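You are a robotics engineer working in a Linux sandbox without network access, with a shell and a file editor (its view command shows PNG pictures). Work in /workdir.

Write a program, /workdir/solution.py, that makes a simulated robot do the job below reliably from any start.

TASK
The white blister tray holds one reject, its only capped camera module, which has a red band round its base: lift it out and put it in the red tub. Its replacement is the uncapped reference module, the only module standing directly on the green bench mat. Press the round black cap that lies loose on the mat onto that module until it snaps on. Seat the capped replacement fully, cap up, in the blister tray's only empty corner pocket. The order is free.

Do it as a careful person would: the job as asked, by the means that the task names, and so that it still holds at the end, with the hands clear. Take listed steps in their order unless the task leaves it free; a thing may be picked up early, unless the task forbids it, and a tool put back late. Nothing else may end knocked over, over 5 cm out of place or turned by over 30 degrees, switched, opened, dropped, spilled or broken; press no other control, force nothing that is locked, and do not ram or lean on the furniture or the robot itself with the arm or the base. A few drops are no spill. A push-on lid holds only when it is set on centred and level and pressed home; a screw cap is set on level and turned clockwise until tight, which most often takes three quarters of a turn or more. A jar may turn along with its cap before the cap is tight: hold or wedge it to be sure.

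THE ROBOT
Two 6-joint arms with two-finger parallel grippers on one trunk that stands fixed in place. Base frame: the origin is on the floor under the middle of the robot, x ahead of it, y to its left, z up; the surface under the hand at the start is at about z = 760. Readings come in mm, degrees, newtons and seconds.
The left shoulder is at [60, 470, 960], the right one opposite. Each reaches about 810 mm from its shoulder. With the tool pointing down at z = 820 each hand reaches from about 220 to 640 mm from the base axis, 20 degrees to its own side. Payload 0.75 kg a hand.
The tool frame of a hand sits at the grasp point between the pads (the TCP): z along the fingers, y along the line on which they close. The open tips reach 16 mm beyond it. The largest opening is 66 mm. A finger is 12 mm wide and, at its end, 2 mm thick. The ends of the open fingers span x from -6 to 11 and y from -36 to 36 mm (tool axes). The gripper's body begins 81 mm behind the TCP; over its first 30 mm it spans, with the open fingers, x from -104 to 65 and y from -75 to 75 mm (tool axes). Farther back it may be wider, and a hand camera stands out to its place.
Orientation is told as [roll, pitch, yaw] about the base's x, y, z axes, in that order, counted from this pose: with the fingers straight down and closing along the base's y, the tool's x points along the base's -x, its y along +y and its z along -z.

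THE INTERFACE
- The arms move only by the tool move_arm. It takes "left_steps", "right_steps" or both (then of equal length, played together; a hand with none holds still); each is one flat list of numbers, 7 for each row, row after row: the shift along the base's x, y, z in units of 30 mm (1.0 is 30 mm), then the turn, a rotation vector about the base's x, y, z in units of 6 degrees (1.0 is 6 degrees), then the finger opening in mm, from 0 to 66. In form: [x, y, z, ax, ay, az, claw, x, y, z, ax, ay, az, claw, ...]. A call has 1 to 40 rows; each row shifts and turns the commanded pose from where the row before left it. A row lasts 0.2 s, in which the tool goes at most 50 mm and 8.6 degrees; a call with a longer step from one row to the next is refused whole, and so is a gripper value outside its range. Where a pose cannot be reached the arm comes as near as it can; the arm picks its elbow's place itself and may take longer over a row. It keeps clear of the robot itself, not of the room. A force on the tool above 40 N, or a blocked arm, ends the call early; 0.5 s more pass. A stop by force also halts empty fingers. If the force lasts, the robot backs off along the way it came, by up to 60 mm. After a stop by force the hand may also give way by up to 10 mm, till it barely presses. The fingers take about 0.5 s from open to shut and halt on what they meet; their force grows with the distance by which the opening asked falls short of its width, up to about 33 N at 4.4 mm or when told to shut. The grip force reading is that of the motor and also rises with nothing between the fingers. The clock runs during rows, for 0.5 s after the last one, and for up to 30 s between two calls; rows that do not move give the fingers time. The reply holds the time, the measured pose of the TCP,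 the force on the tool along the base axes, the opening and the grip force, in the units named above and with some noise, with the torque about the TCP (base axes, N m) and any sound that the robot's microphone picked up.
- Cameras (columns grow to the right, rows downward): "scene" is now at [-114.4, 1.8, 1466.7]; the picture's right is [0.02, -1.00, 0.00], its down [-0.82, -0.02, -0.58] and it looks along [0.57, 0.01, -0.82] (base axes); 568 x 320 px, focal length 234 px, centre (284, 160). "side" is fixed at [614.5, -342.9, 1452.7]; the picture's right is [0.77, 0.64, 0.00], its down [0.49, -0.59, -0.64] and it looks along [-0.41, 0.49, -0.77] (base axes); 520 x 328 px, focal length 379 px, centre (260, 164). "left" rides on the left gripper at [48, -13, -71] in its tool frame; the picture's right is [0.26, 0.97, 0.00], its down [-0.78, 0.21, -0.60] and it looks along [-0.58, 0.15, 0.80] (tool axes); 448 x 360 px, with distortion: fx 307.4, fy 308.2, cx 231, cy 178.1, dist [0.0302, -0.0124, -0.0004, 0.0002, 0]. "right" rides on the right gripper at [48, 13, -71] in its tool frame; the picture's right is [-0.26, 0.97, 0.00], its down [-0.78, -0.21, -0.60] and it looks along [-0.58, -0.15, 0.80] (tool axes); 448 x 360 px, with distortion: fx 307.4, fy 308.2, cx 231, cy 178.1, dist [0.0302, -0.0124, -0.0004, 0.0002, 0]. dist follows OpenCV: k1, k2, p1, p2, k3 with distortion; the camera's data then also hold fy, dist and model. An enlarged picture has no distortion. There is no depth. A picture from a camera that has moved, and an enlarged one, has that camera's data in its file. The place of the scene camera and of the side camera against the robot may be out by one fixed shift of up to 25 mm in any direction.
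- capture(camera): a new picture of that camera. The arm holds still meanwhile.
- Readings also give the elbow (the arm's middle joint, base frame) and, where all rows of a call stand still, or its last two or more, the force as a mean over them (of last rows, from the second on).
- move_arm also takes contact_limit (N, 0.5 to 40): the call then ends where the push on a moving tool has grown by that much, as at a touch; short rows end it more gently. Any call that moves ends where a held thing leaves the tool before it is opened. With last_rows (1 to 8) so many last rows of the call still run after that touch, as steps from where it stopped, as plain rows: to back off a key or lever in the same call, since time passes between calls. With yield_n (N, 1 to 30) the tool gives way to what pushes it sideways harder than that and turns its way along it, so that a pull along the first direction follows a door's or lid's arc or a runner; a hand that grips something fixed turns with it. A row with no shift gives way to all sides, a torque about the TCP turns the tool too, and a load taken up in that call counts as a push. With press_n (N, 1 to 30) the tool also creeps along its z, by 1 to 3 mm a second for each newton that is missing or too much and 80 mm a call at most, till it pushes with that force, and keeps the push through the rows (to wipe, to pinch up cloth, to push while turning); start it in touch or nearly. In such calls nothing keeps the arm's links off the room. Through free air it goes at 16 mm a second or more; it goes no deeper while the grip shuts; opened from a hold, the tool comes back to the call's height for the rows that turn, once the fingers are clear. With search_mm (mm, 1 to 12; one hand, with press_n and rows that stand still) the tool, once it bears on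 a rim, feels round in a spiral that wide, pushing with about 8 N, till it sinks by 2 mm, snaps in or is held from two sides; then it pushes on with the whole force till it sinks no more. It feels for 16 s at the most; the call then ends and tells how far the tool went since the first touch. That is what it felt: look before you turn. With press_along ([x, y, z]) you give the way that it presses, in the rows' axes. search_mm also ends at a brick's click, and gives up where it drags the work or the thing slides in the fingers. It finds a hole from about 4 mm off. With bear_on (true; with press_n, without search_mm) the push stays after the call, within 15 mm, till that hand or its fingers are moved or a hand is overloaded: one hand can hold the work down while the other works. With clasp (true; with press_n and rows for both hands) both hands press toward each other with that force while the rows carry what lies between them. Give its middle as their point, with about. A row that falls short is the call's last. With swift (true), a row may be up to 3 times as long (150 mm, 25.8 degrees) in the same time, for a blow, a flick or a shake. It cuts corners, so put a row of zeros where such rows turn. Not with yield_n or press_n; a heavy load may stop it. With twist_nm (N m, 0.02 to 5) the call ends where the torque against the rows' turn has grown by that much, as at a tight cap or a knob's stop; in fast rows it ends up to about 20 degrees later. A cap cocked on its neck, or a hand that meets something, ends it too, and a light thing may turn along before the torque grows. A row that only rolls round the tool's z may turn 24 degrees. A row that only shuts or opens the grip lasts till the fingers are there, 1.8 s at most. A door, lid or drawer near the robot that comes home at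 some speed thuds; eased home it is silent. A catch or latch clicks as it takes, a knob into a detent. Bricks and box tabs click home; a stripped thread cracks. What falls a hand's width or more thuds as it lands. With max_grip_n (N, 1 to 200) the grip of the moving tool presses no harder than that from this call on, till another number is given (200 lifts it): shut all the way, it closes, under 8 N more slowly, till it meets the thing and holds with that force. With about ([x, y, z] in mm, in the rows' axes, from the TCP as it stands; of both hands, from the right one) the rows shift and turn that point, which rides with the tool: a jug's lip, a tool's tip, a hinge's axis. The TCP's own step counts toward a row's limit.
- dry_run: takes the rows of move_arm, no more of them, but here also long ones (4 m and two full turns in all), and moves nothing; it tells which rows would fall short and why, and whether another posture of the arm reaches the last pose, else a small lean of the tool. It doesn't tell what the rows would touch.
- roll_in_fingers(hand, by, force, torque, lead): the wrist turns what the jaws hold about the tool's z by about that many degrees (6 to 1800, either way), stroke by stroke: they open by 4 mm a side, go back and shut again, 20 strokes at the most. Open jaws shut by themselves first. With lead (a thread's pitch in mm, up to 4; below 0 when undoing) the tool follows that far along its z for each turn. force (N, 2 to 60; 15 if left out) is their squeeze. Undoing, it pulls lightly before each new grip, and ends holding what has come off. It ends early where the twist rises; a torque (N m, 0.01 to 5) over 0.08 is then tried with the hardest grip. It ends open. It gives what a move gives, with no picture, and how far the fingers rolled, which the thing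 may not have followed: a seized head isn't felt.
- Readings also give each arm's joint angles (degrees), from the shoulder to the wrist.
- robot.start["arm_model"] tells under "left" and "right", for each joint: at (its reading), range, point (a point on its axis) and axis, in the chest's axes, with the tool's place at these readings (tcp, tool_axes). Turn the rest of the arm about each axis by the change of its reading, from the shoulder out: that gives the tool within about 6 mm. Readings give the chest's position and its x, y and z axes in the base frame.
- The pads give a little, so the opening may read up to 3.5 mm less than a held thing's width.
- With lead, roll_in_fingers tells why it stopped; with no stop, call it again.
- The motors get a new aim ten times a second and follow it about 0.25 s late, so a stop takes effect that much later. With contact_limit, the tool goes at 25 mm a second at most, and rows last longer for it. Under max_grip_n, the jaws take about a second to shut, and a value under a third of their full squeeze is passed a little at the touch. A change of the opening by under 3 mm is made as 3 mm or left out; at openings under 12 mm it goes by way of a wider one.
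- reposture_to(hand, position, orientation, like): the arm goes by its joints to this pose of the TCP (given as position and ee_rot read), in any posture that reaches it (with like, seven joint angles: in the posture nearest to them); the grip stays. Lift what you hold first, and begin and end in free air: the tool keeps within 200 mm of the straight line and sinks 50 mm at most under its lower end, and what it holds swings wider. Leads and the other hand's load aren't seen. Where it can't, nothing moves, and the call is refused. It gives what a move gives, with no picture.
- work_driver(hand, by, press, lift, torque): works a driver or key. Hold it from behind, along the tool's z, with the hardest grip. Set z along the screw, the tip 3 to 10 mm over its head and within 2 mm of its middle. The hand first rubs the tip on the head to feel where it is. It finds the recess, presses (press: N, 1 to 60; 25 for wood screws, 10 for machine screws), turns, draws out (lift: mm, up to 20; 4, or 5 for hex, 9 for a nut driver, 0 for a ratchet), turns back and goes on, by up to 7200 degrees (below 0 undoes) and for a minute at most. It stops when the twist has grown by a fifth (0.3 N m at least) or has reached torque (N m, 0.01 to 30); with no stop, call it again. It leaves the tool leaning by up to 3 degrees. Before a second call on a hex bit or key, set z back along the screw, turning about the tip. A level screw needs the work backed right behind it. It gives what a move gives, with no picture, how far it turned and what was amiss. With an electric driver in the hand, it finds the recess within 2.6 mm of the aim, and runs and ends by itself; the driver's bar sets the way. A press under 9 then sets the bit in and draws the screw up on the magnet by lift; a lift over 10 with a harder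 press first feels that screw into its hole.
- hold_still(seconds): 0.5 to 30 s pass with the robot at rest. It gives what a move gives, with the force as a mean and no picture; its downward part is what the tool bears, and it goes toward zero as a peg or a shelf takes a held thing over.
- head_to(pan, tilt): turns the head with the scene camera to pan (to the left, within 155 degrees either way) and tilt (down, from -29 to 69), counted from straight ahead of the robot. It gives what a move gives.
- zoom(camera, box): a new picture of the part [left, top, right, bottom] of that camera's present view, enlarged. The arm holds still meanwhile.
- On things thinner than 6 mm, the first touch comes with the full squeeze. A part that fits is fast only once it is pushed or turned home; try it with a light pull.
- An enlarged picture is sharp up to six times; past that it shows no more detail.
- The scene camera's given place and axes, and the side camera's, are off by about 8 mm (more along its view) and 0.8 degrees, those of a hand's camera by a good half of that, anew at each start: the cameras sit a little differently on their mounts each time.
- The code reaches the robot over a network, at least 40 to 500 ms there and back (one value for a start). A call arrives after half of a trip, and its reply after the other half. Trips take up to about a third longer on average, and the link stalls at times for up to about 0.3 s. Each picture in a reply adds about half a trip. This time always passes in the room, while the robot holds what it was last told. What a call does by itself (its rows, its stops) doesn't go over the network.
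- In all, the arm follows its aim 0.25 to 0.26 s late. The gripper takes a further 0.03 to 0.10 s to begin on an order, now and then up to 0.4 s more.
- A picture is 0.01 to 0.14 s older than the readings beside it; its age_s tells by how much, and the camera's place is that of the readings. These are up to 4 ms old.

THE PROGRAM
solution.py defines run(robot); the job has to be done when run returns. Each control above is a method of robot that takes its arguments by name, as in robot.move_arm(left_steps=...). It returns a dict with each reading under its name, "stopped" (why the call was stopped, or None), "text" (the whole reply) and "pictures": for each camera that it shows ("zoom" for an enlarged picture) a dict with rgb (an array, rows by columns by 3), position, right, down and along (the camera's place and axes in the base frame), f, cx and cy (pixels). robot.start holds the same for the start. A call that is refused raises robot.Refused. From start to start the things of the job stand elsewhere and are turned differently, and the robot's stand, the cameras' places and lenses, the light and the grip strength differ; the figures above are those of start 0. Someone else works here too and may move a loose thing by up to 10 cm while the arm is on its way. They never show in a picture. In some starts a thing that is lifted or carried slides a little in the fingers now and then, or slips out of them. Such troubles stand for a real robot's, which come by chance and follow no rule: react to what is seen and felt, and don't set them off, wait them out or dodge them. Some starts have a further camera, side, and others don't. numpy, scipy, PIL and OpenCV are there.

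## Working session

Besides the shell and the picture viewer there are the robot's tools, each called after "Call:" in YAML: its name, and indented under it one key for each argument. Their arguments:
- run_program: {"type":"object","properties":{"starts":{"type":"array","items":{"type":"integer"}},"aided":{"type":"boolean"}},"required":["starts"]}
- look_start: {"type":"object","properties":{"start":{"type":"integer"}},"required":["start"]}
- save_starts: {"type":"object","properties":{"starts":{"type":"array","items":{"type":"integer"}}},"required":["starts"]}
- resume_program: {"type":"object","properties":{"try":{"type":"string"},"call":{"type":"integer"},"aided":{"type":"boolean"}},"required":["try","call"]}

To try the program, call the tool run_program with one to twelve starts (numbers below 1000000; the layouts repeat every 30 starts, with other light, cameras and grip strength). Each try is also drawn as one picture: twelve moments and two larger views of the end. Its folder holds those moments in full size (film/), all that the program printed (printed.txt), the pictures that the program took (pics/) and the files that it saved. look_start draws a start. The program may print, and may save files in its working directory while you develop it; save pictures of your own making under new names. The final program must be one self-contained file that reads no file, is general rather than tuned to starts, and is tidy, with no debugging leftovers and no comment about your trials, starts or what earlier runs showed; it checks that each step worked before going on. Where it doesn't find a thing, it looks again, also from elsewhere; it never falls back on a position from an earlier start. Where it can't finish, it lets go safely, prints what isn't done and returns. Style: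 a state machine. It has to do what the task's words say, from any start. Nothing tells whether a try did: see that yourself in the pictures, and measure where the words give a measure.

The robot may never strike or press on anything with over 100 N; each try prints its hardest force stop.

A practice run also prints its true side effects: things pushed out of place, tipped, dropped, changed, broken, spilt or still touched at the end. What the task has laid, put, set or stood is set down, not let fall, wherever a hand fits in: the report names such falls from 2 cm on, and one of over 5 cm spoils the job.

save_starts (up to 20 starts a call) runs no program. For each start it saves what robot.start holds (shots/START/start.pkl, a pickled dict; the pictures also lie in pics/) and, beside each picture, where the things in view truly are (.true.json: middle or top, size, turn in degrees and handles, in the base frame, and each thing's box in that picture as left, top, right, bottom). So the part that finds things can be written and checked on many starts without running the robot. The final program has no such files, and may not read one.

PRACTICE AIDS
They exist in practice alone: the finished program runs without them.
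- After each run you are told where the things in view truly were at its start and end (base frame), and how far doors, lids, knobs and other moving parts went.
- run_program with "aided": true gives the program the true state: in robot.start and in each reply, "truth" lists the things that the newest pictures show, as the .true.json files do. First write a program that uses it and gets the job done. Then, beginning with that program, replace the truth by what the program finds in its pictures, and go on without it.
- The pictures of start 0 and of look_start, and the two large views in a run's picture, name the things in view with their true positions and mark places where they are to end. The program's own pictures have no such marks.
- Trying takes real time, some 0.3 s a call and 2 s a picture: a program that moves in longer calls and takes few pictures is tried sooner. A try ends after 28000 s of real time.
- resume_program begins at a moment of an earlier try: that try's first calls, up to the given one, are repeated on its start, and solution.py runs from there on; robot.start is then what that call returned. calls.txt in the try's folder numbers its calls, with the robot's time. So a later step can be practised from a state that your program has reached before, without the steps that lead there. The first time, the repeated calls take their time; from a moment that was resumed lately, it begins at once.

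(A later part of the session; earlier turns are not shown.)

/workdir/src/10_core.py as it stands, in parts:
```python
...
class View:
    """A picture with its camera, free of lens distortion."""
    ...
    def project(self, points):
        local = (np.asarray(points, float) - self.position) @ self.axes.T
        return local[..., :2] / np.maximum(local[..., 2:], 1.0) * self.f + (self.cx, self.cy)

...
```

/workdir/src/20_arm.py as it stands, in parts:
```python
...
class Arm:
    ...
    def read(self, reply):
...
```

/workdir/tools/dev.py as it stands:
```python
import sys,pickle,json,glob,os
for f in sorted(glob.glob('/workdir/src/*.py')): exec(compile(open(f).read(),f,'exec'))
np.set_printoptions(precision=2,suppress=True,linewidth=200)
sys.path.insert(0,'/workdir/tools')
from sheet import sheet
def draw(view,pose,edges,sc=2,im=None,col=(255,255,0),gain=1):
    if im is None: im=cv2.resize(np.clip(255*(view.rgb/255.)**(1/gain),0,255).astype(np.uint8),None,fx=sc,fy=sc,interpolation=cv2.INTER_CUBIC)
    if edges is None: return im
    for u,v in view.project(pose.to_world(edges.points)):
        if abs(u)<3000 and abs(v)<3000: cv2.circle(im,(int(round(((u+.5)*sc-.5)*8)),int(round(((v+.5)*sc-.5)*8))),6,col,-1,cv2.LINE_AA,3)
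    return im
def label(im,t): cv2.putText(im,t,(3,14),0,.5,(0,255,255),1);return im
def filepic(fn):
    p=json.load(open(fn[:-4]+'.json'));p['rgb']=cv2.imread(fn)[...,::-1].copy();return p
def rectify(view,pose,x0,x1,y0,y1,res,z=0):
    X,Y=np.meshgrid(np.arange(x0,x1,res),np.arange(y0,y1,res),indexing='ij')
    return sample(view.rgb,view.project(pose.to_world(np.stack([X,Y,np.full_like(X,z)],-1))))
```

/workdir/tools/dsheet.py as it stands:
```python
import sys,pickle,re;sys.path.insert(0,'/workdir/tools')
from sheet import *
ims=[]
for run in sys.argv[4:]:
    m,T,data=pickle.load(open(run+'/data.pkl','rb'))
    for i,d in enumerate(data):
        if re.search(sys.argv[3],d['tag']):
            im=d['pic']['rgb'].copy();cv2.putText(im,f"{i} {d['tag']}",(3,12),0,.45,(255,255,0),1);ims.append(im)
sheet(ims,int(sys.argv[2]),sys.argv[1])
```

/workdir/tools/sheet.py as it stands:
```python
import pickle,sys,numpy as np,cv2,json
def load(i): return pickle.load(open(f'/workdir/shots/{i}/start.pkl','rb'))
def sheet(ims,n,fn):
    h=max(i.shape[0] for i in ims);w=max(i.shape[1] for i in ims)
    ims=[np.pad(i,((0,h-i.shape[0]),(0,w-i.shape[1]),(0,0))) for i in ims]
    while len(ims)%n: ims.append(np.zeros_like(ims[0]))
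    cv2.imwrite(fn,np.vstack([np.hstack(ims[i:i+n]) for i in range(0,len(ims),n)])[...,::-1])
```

View /workdir/tmp/a.png

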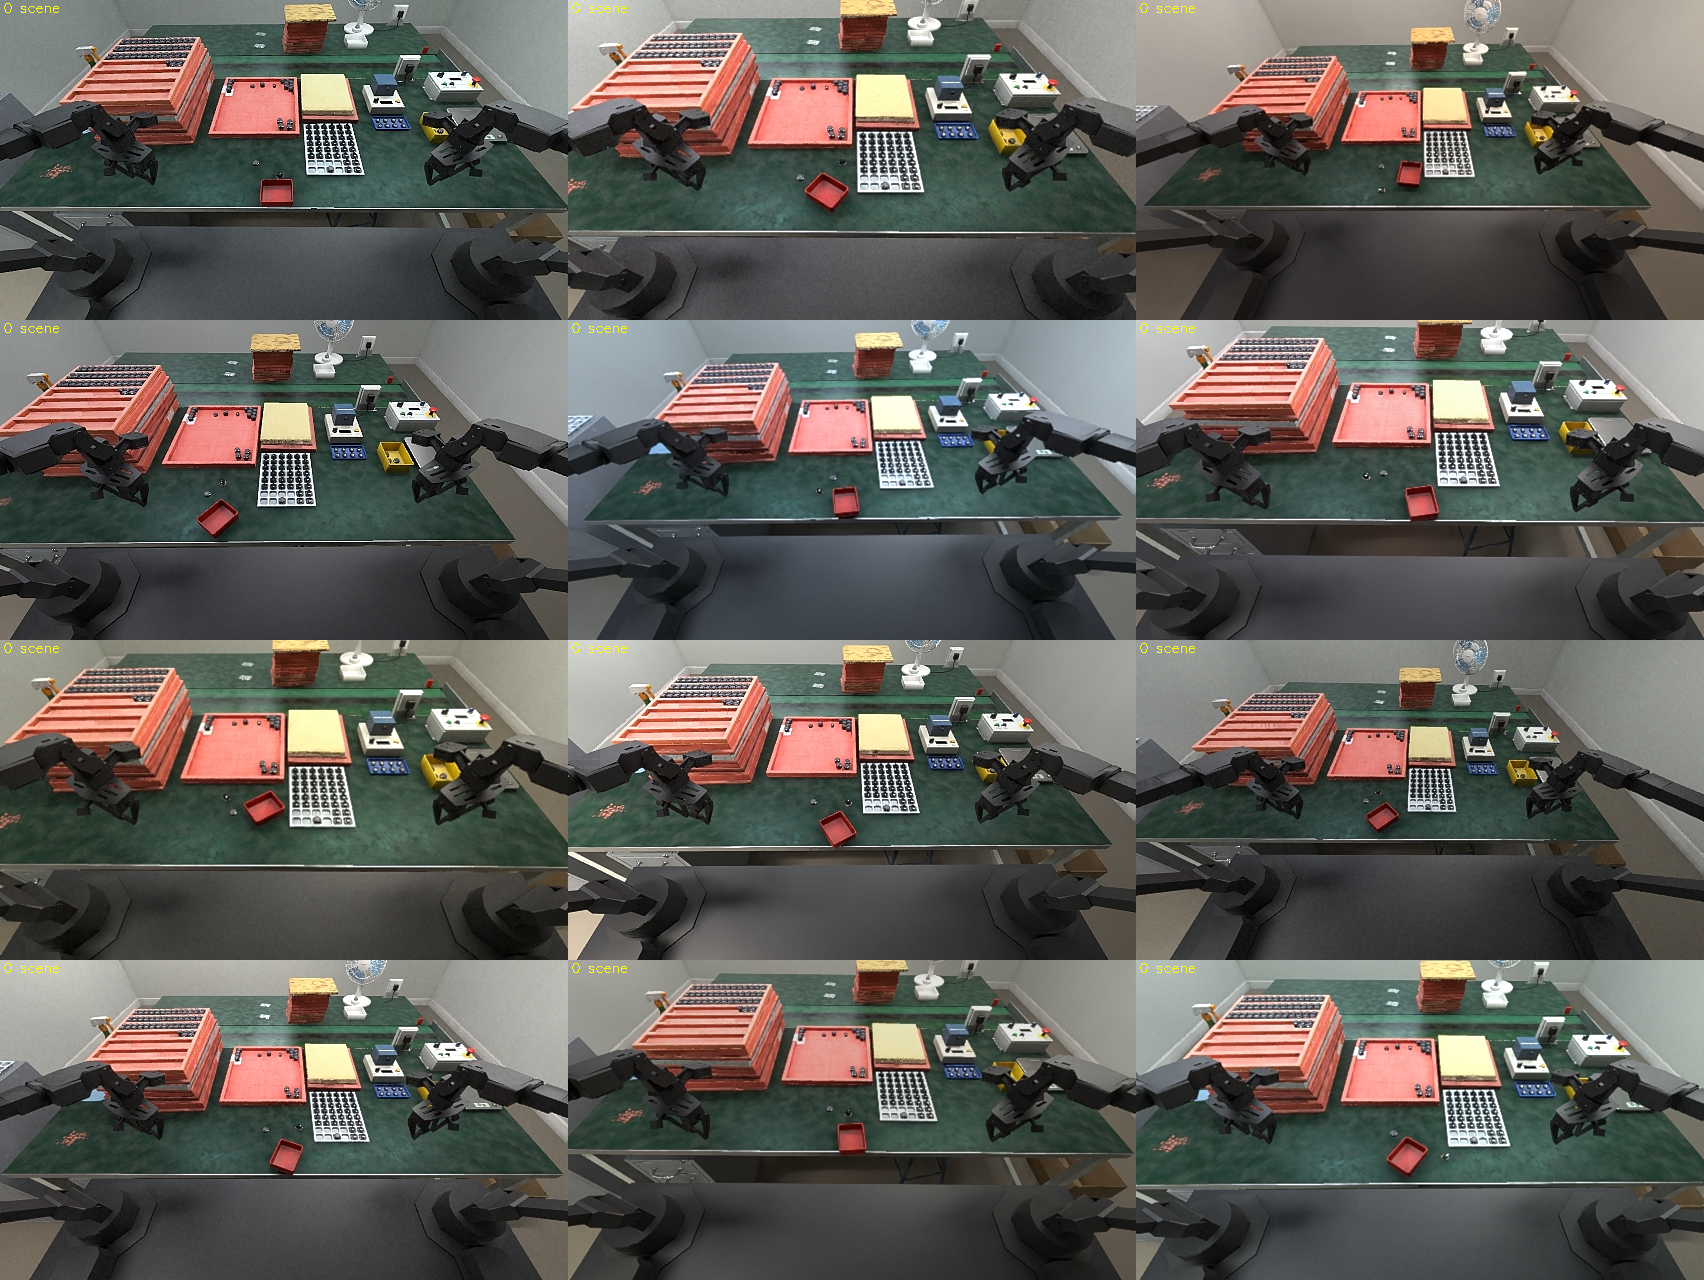

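View /workdir/tmp/b.png

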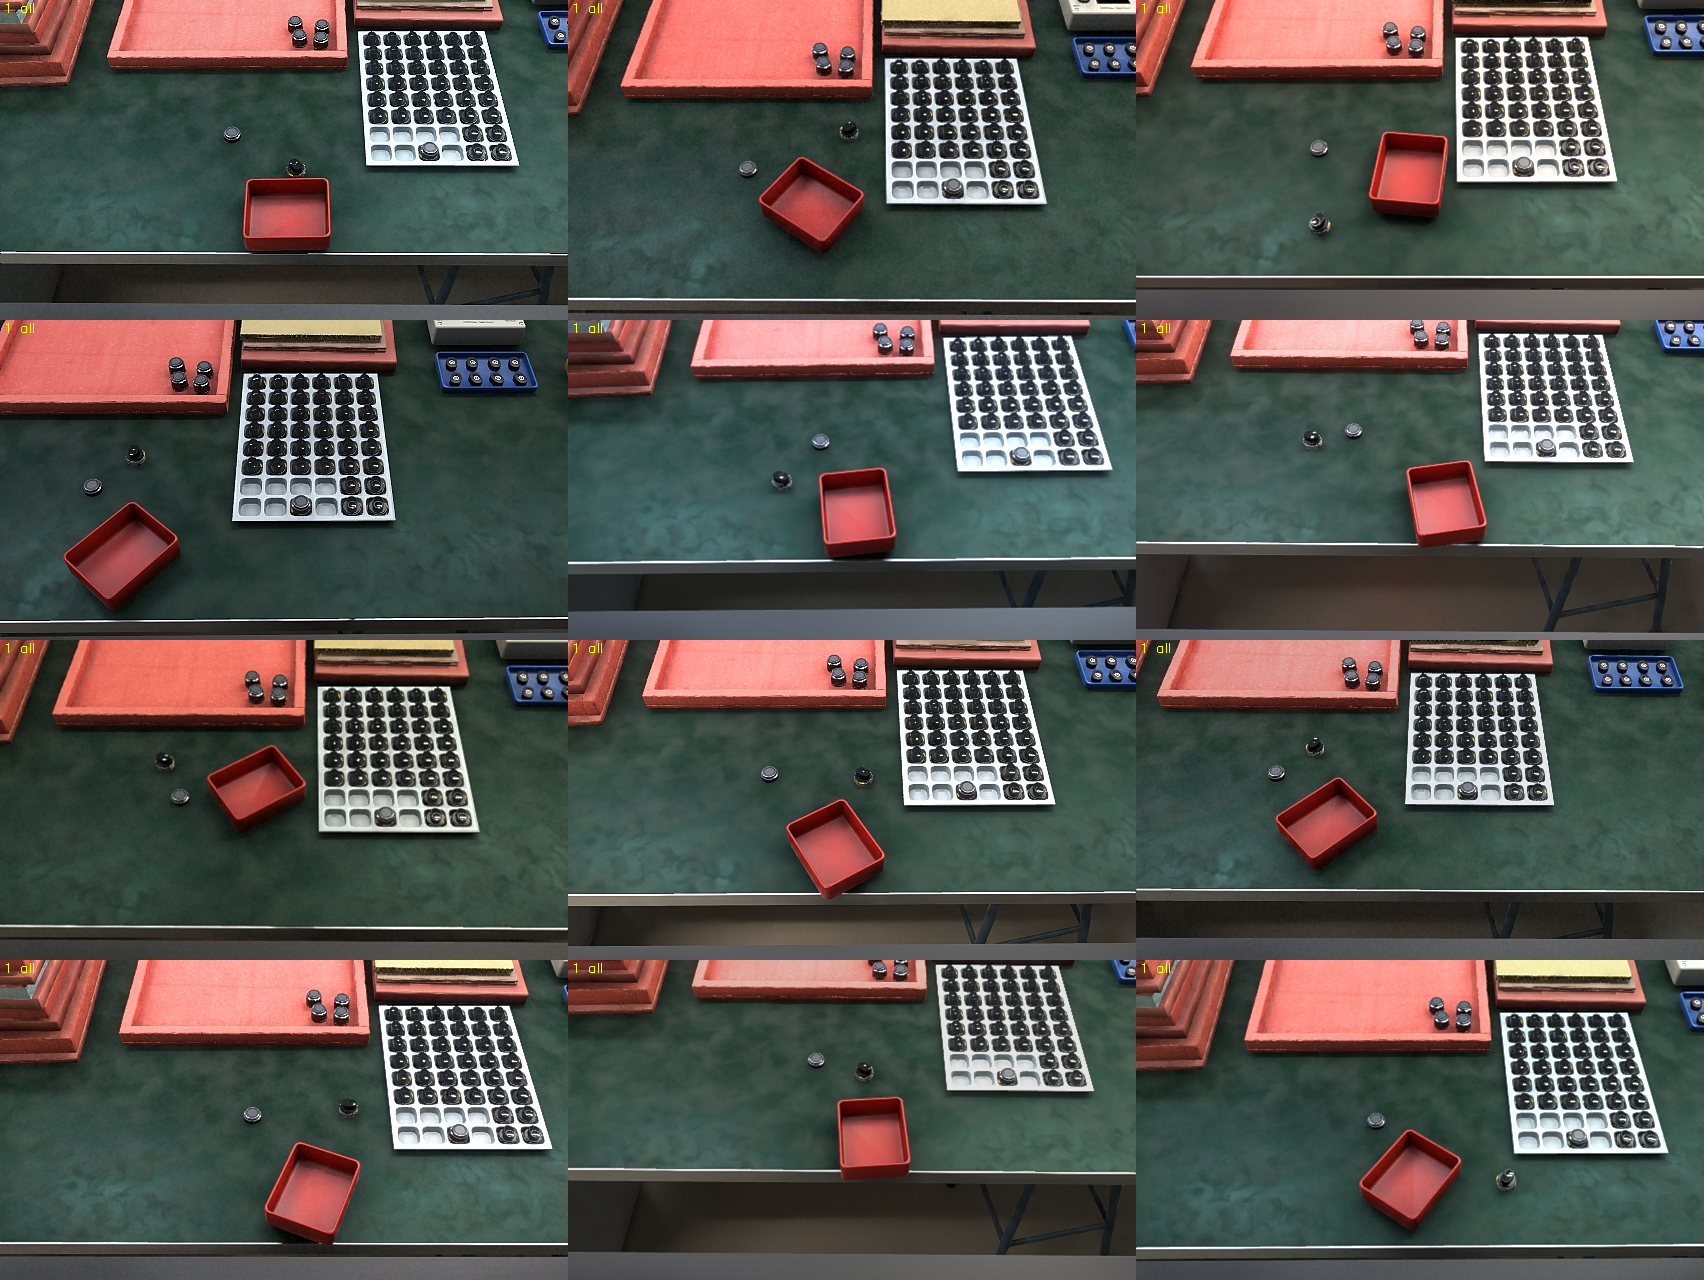

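```bash
cd /workdir && python3 tools/dsheet.py tmp/a.png 4 '^(right|left) (red|fourth)' runs/015_start{0,4,13,14,19,38} && python3 tools/dsheet.py tmp/b.png 4 '^(right|left) reject tub' runs/015_start{0,4,11,13,14,18,19,35}
```

```text
(no output)
```

View /workdir/tmp/a.png

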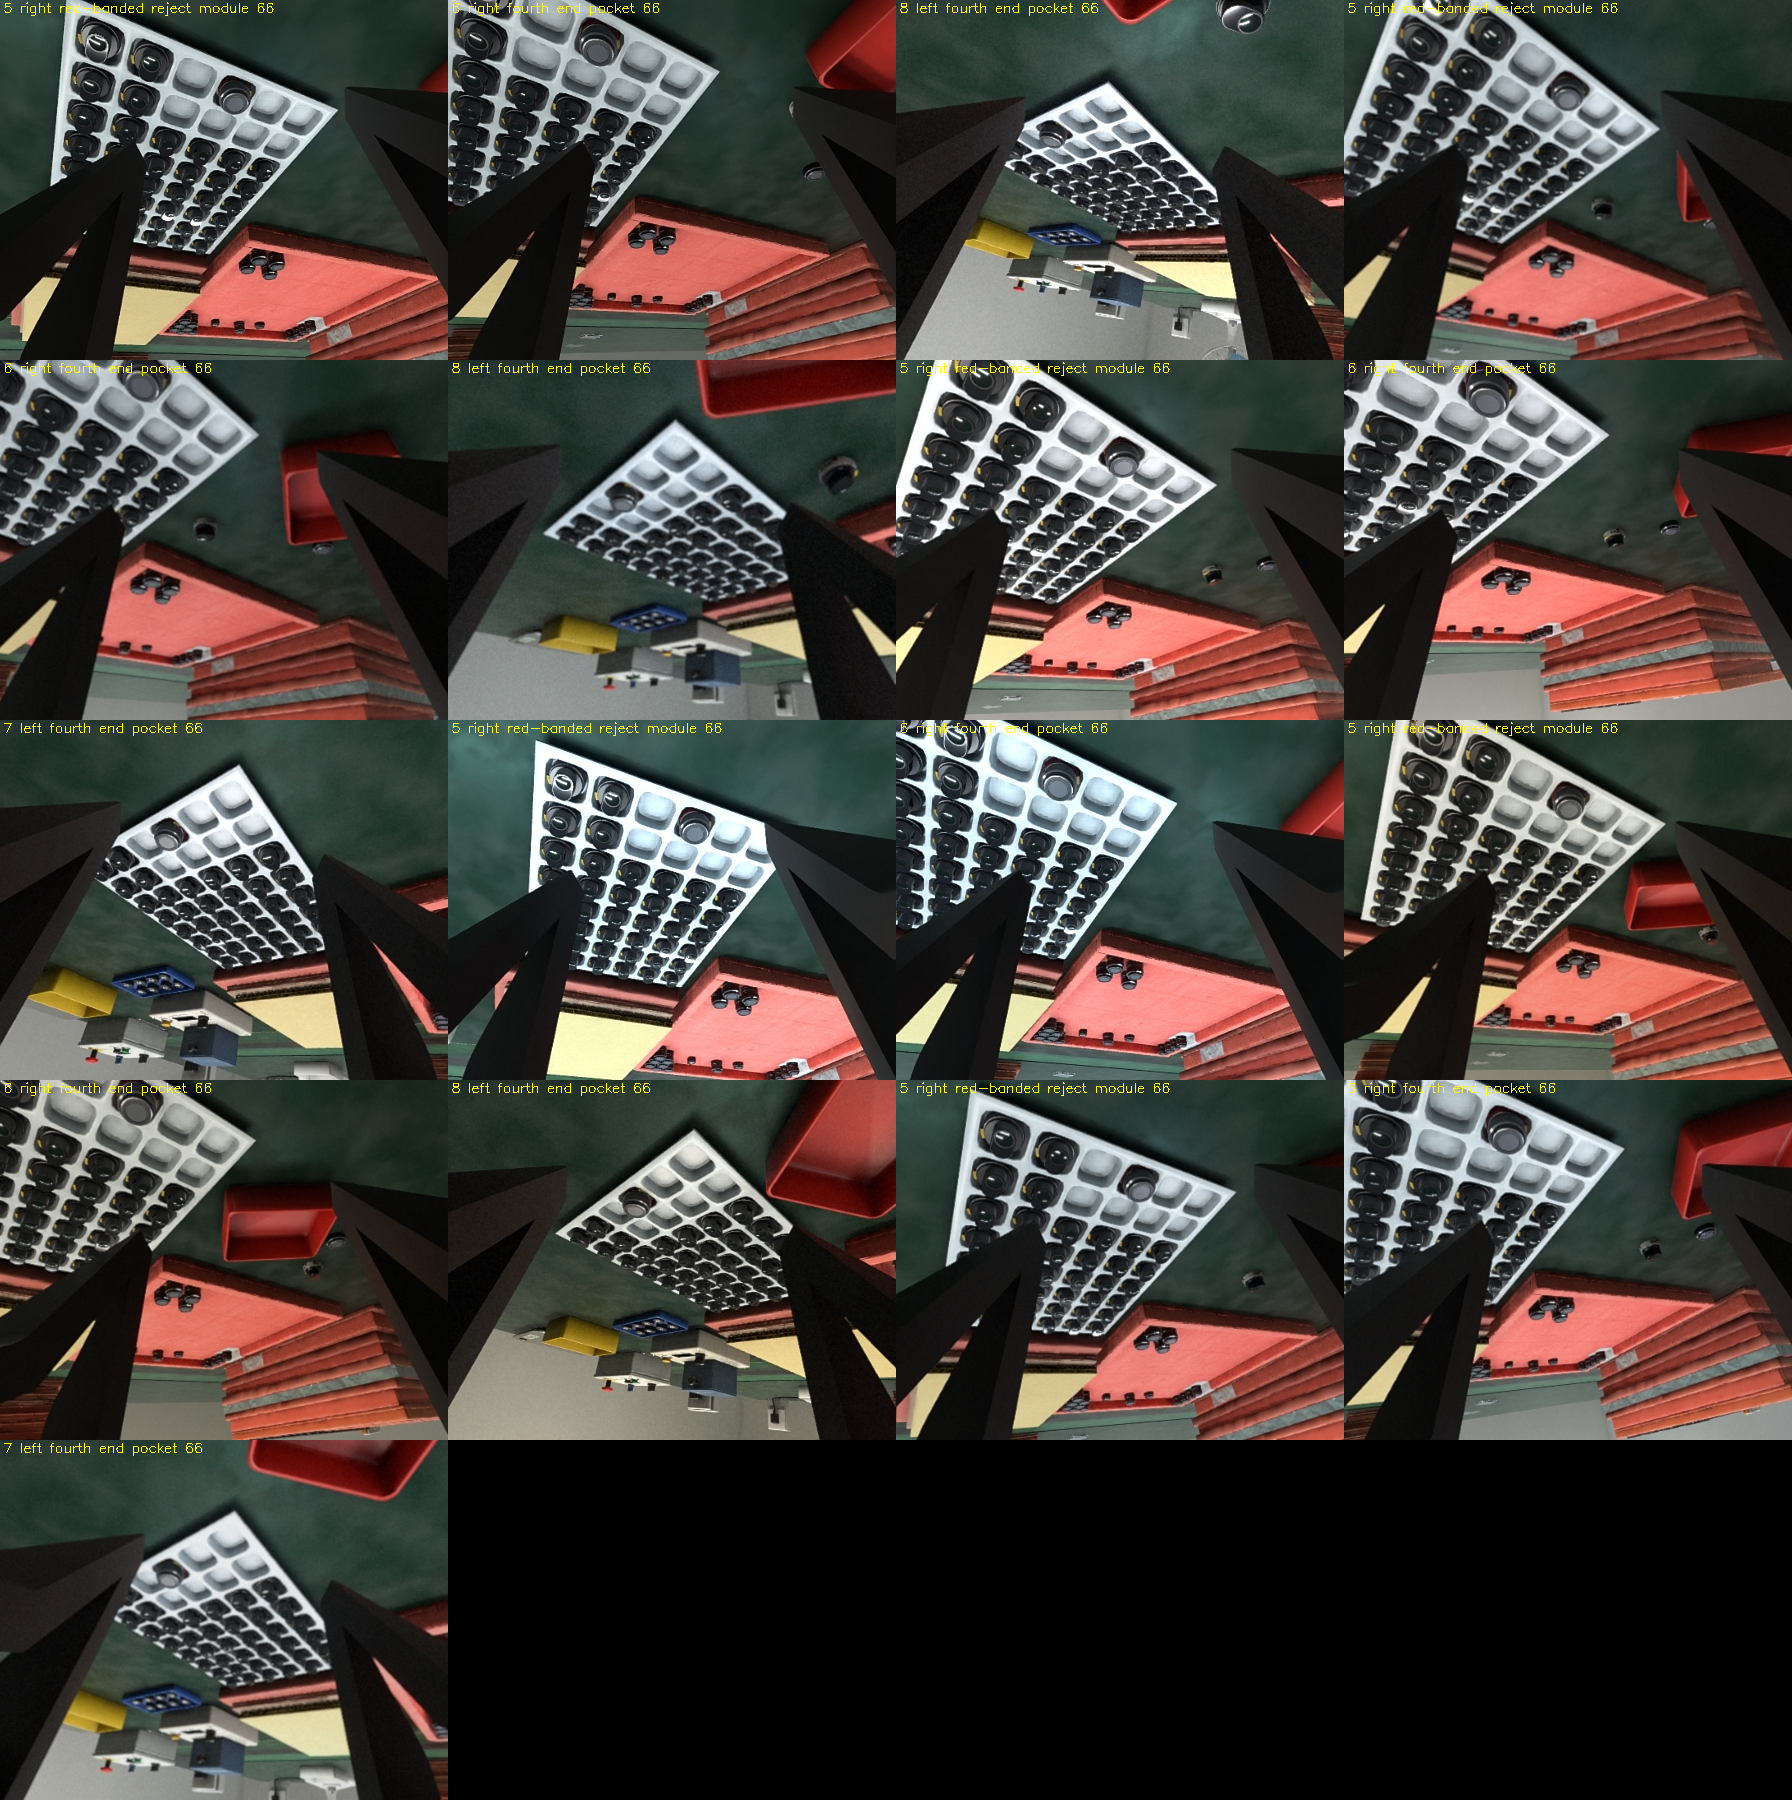

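View /workdir/tmp/b.png

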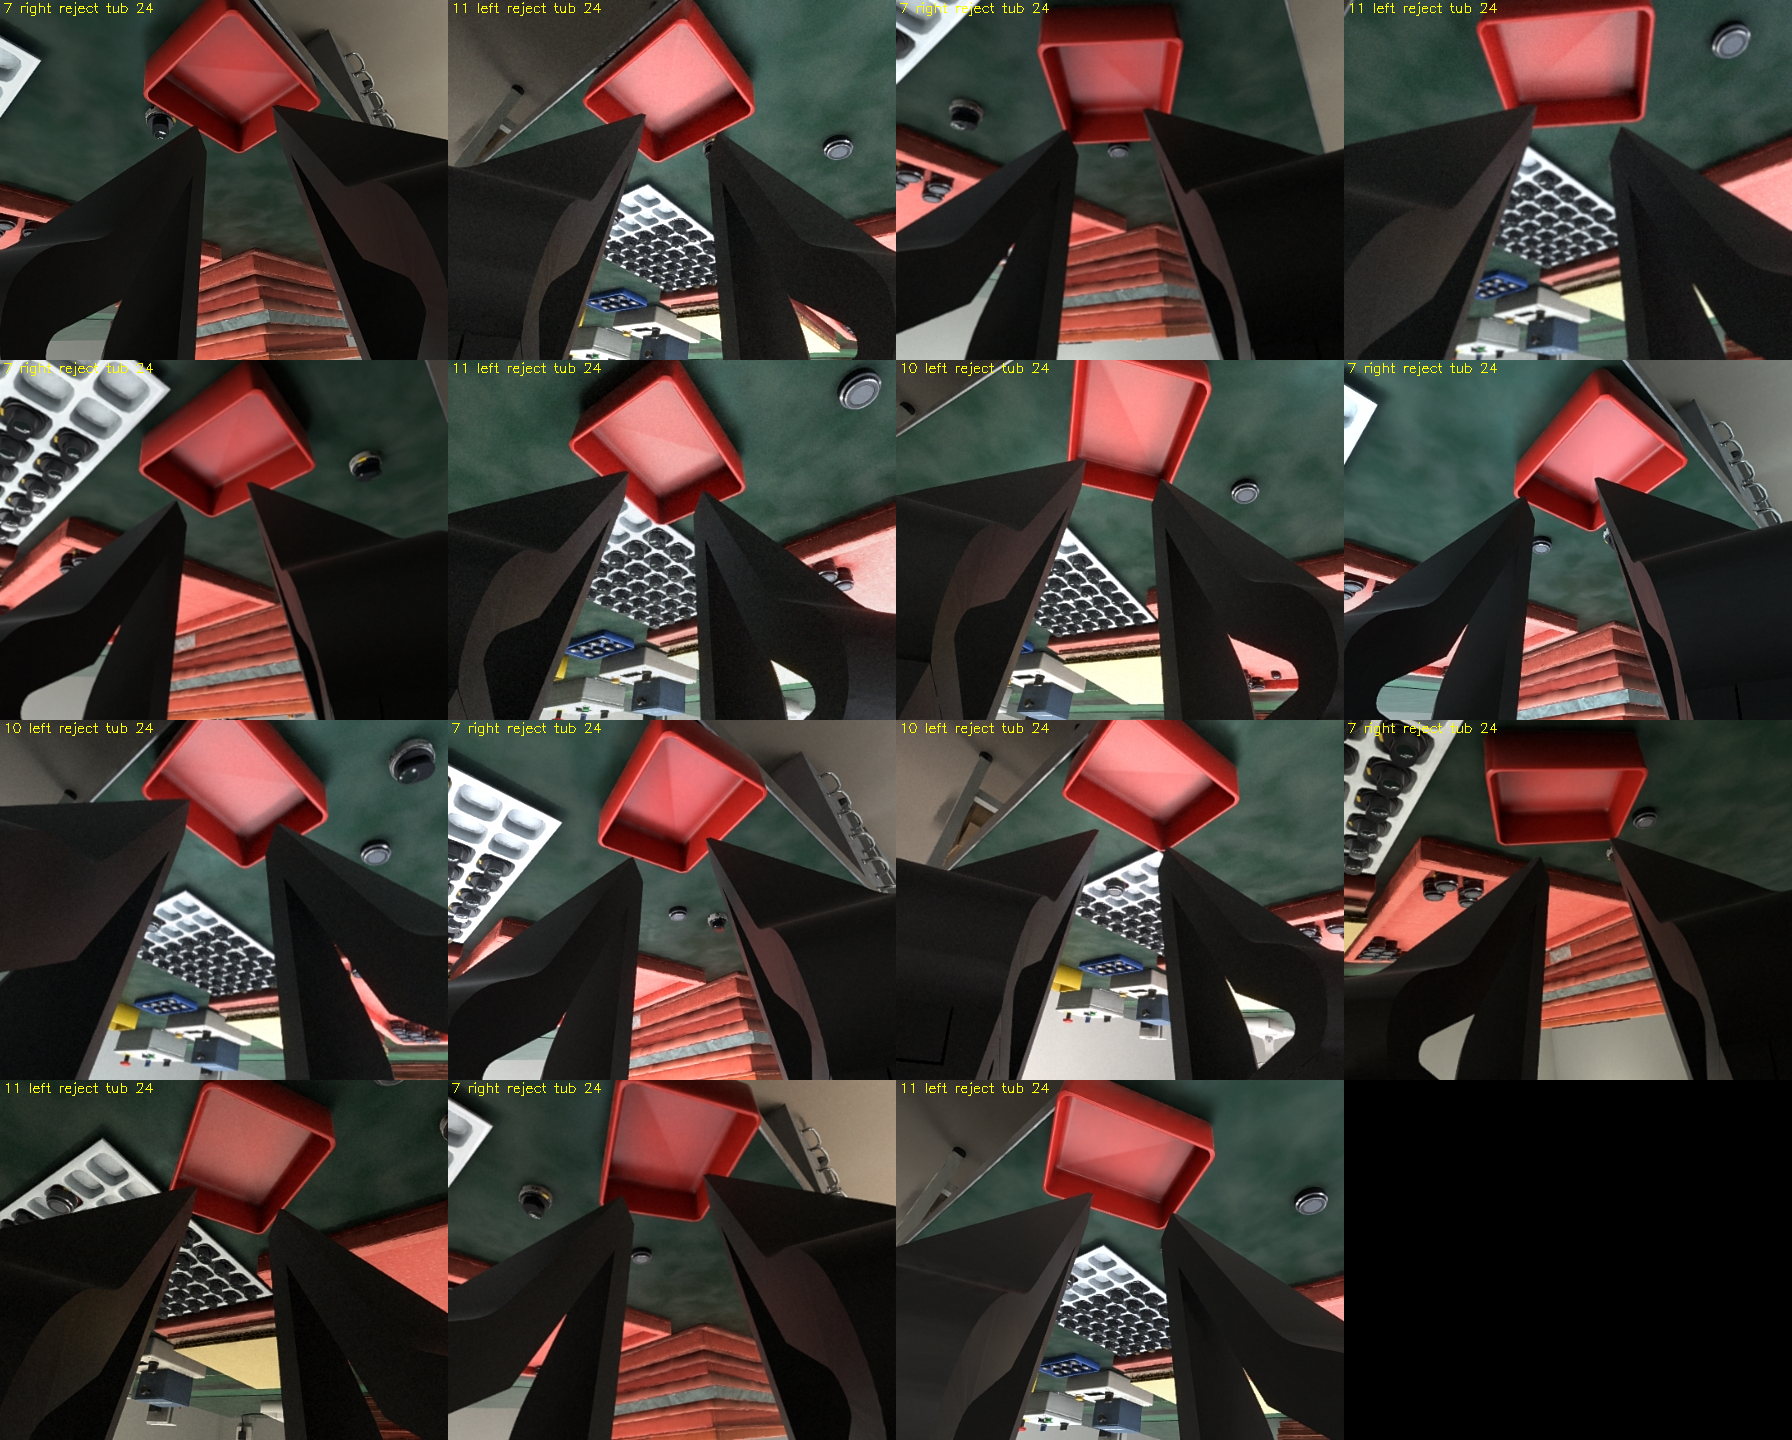

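```bash
cd /workdir && cat > tmp/k1.py <<'E'
exec(open('tools/dev.py').read())
ims=[]
for r in (0,4,11,13,14,18,19,35,38,47):
    _,T,D=pickle.load(open(f'runs/015_start{r}/data.pkl','rb'))
    for d in D:
        if d['tag'] in('cap','mod'):
            ims.append(cv2.resize(d['pic']['rgb'][110:210,234:334],None,fx=2,fy=2,interpolation=cv2.INTER_CUBIC))
    v=View(D[2]['pic']);u,w=v.project(T['red-banded reject module']).astype(int)
    ims.append(cv2.resize(np.pad(v.rgb,((50,50),(50,50),(0,0)))[w:w+100,u:u+100],None,fx=2,fy=2,interpolation=cv2.INTER_CUBIC))
sheet(ims,6,'tmp/a.png')
print(json.dumps(D[0]['truth'])[:2500])
E
python3 tmp/k1.py
```

```text
[{"name": "red-banded reject module", "centre": [382.0, -203.0, 771.0], "size": [25.0, 25.0, 20.0], "yaw": -90.0, "tilt": 0, "foot_top_z": [761.0, 781.0]}, {"name": "reject tub", "centre": [289.0, -5.0, 777.0], "size": [90.0, 110.0, 35.0], "yaw": -111.0, "tilt": 0, "foot_top_z": [760.0, 795.0]}, {"name": "reference module", "centre": [432.0, -56.0, 770.0], "size": [25.0, 25.0, 20.0], "yaw": 175.0, "tilt": 0, "foot_top_z": [760.0, 780.0]}, {"name": "fourth end pocket", "top": [382.0, -136.0, 761.0], "size": [28.0, 28.0], "yaw": 90.0}, {"name": "camera module", "centre": [381.0, -305.0, 771.0], "size": [25.0, 25.0, 20.0], "yaw": 89.0, "tilt": 0, "foot_top_z": [761.0, 781.0]}, {"name": "camera module", "centre": [382.0, -270.0, 771.0], "size": [25.0, 25.0, 20.0], "yaw": 90.0, "tilt": 0, "foot_top_z": [761.0, 781.0]}, {"name": "camera module", "centre": [416.0, -304.0, 771.0], "size": [25.0, 25.0, 20.0], "yaw": 85.0, "tilt": 0, "foot_top_z": [761.0, 781.0]}, {"name": "camera module", "centre": [416.0, -271.0, 771.0], "size": [25.0, 25.0, 20.0], "yaw": 88.0, "tilt": 0, "foot_top_z": [761.0, 781.0]}, {"name": "camera module",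 "centre": [450.0, -305.0, 771.0], "size": [25.0, 25.0, 20.0], "yaw": 97.0, "tilt": 0, "foot_top_z": [761.0, 781.0]}, {"name": "round cap", "centre": [382.0, -203.0, 778.0], "size": [24.0, 24.0, 11.0], "yaw": -90.0, "tilt": 0, "foot_top_z": [773.0, 784.0]}, {"name": "camera module", "centre": [450.0, -271.0, 771.0], "size": [25.0, 25.0, 20.0], "yaw": 93.0, "tilt": 0, "foot_top_z": [761.0, 781.0]}, {"name": "camera module", "centre": [483.0, -304.0, 771.0], "size": [25.0, 25.0, 20.0], "yaw": 86.0, "tilt": 0, "foot_top_z": [761.0, 781.0]}, {"name": "camera module", "centre": [449.0, -237.0, 771.0], "size": [25.0, 25.0, 20.0], "yaw": 98.0, "tilt": 0, "foot_top_z": [761.0, 781.0]}, {"name": "camera module", "centre": [484.0, -271.0, 771.0], "size": [25.0, 25.0, 20.0], "yaw": 90.0, "tilt": 0, "foot_top_z": [761.0, 781.0]}, {"name": "camera module", "centre": [450.0, -204.0, 771.0], "size": [25.0, 25.0, 20.0], "yaw": 88.0, "tilt": 0, "foot_top_z": [761.0, 781.0]}, {"name": "camera module", "centre": [483.0, -237.0, 771.0], "size": [25.0, 25.0, 20.0], "yaw": 98.0, "tilt": 0, "foot_top_z": [761.0, 781.0]}]
```

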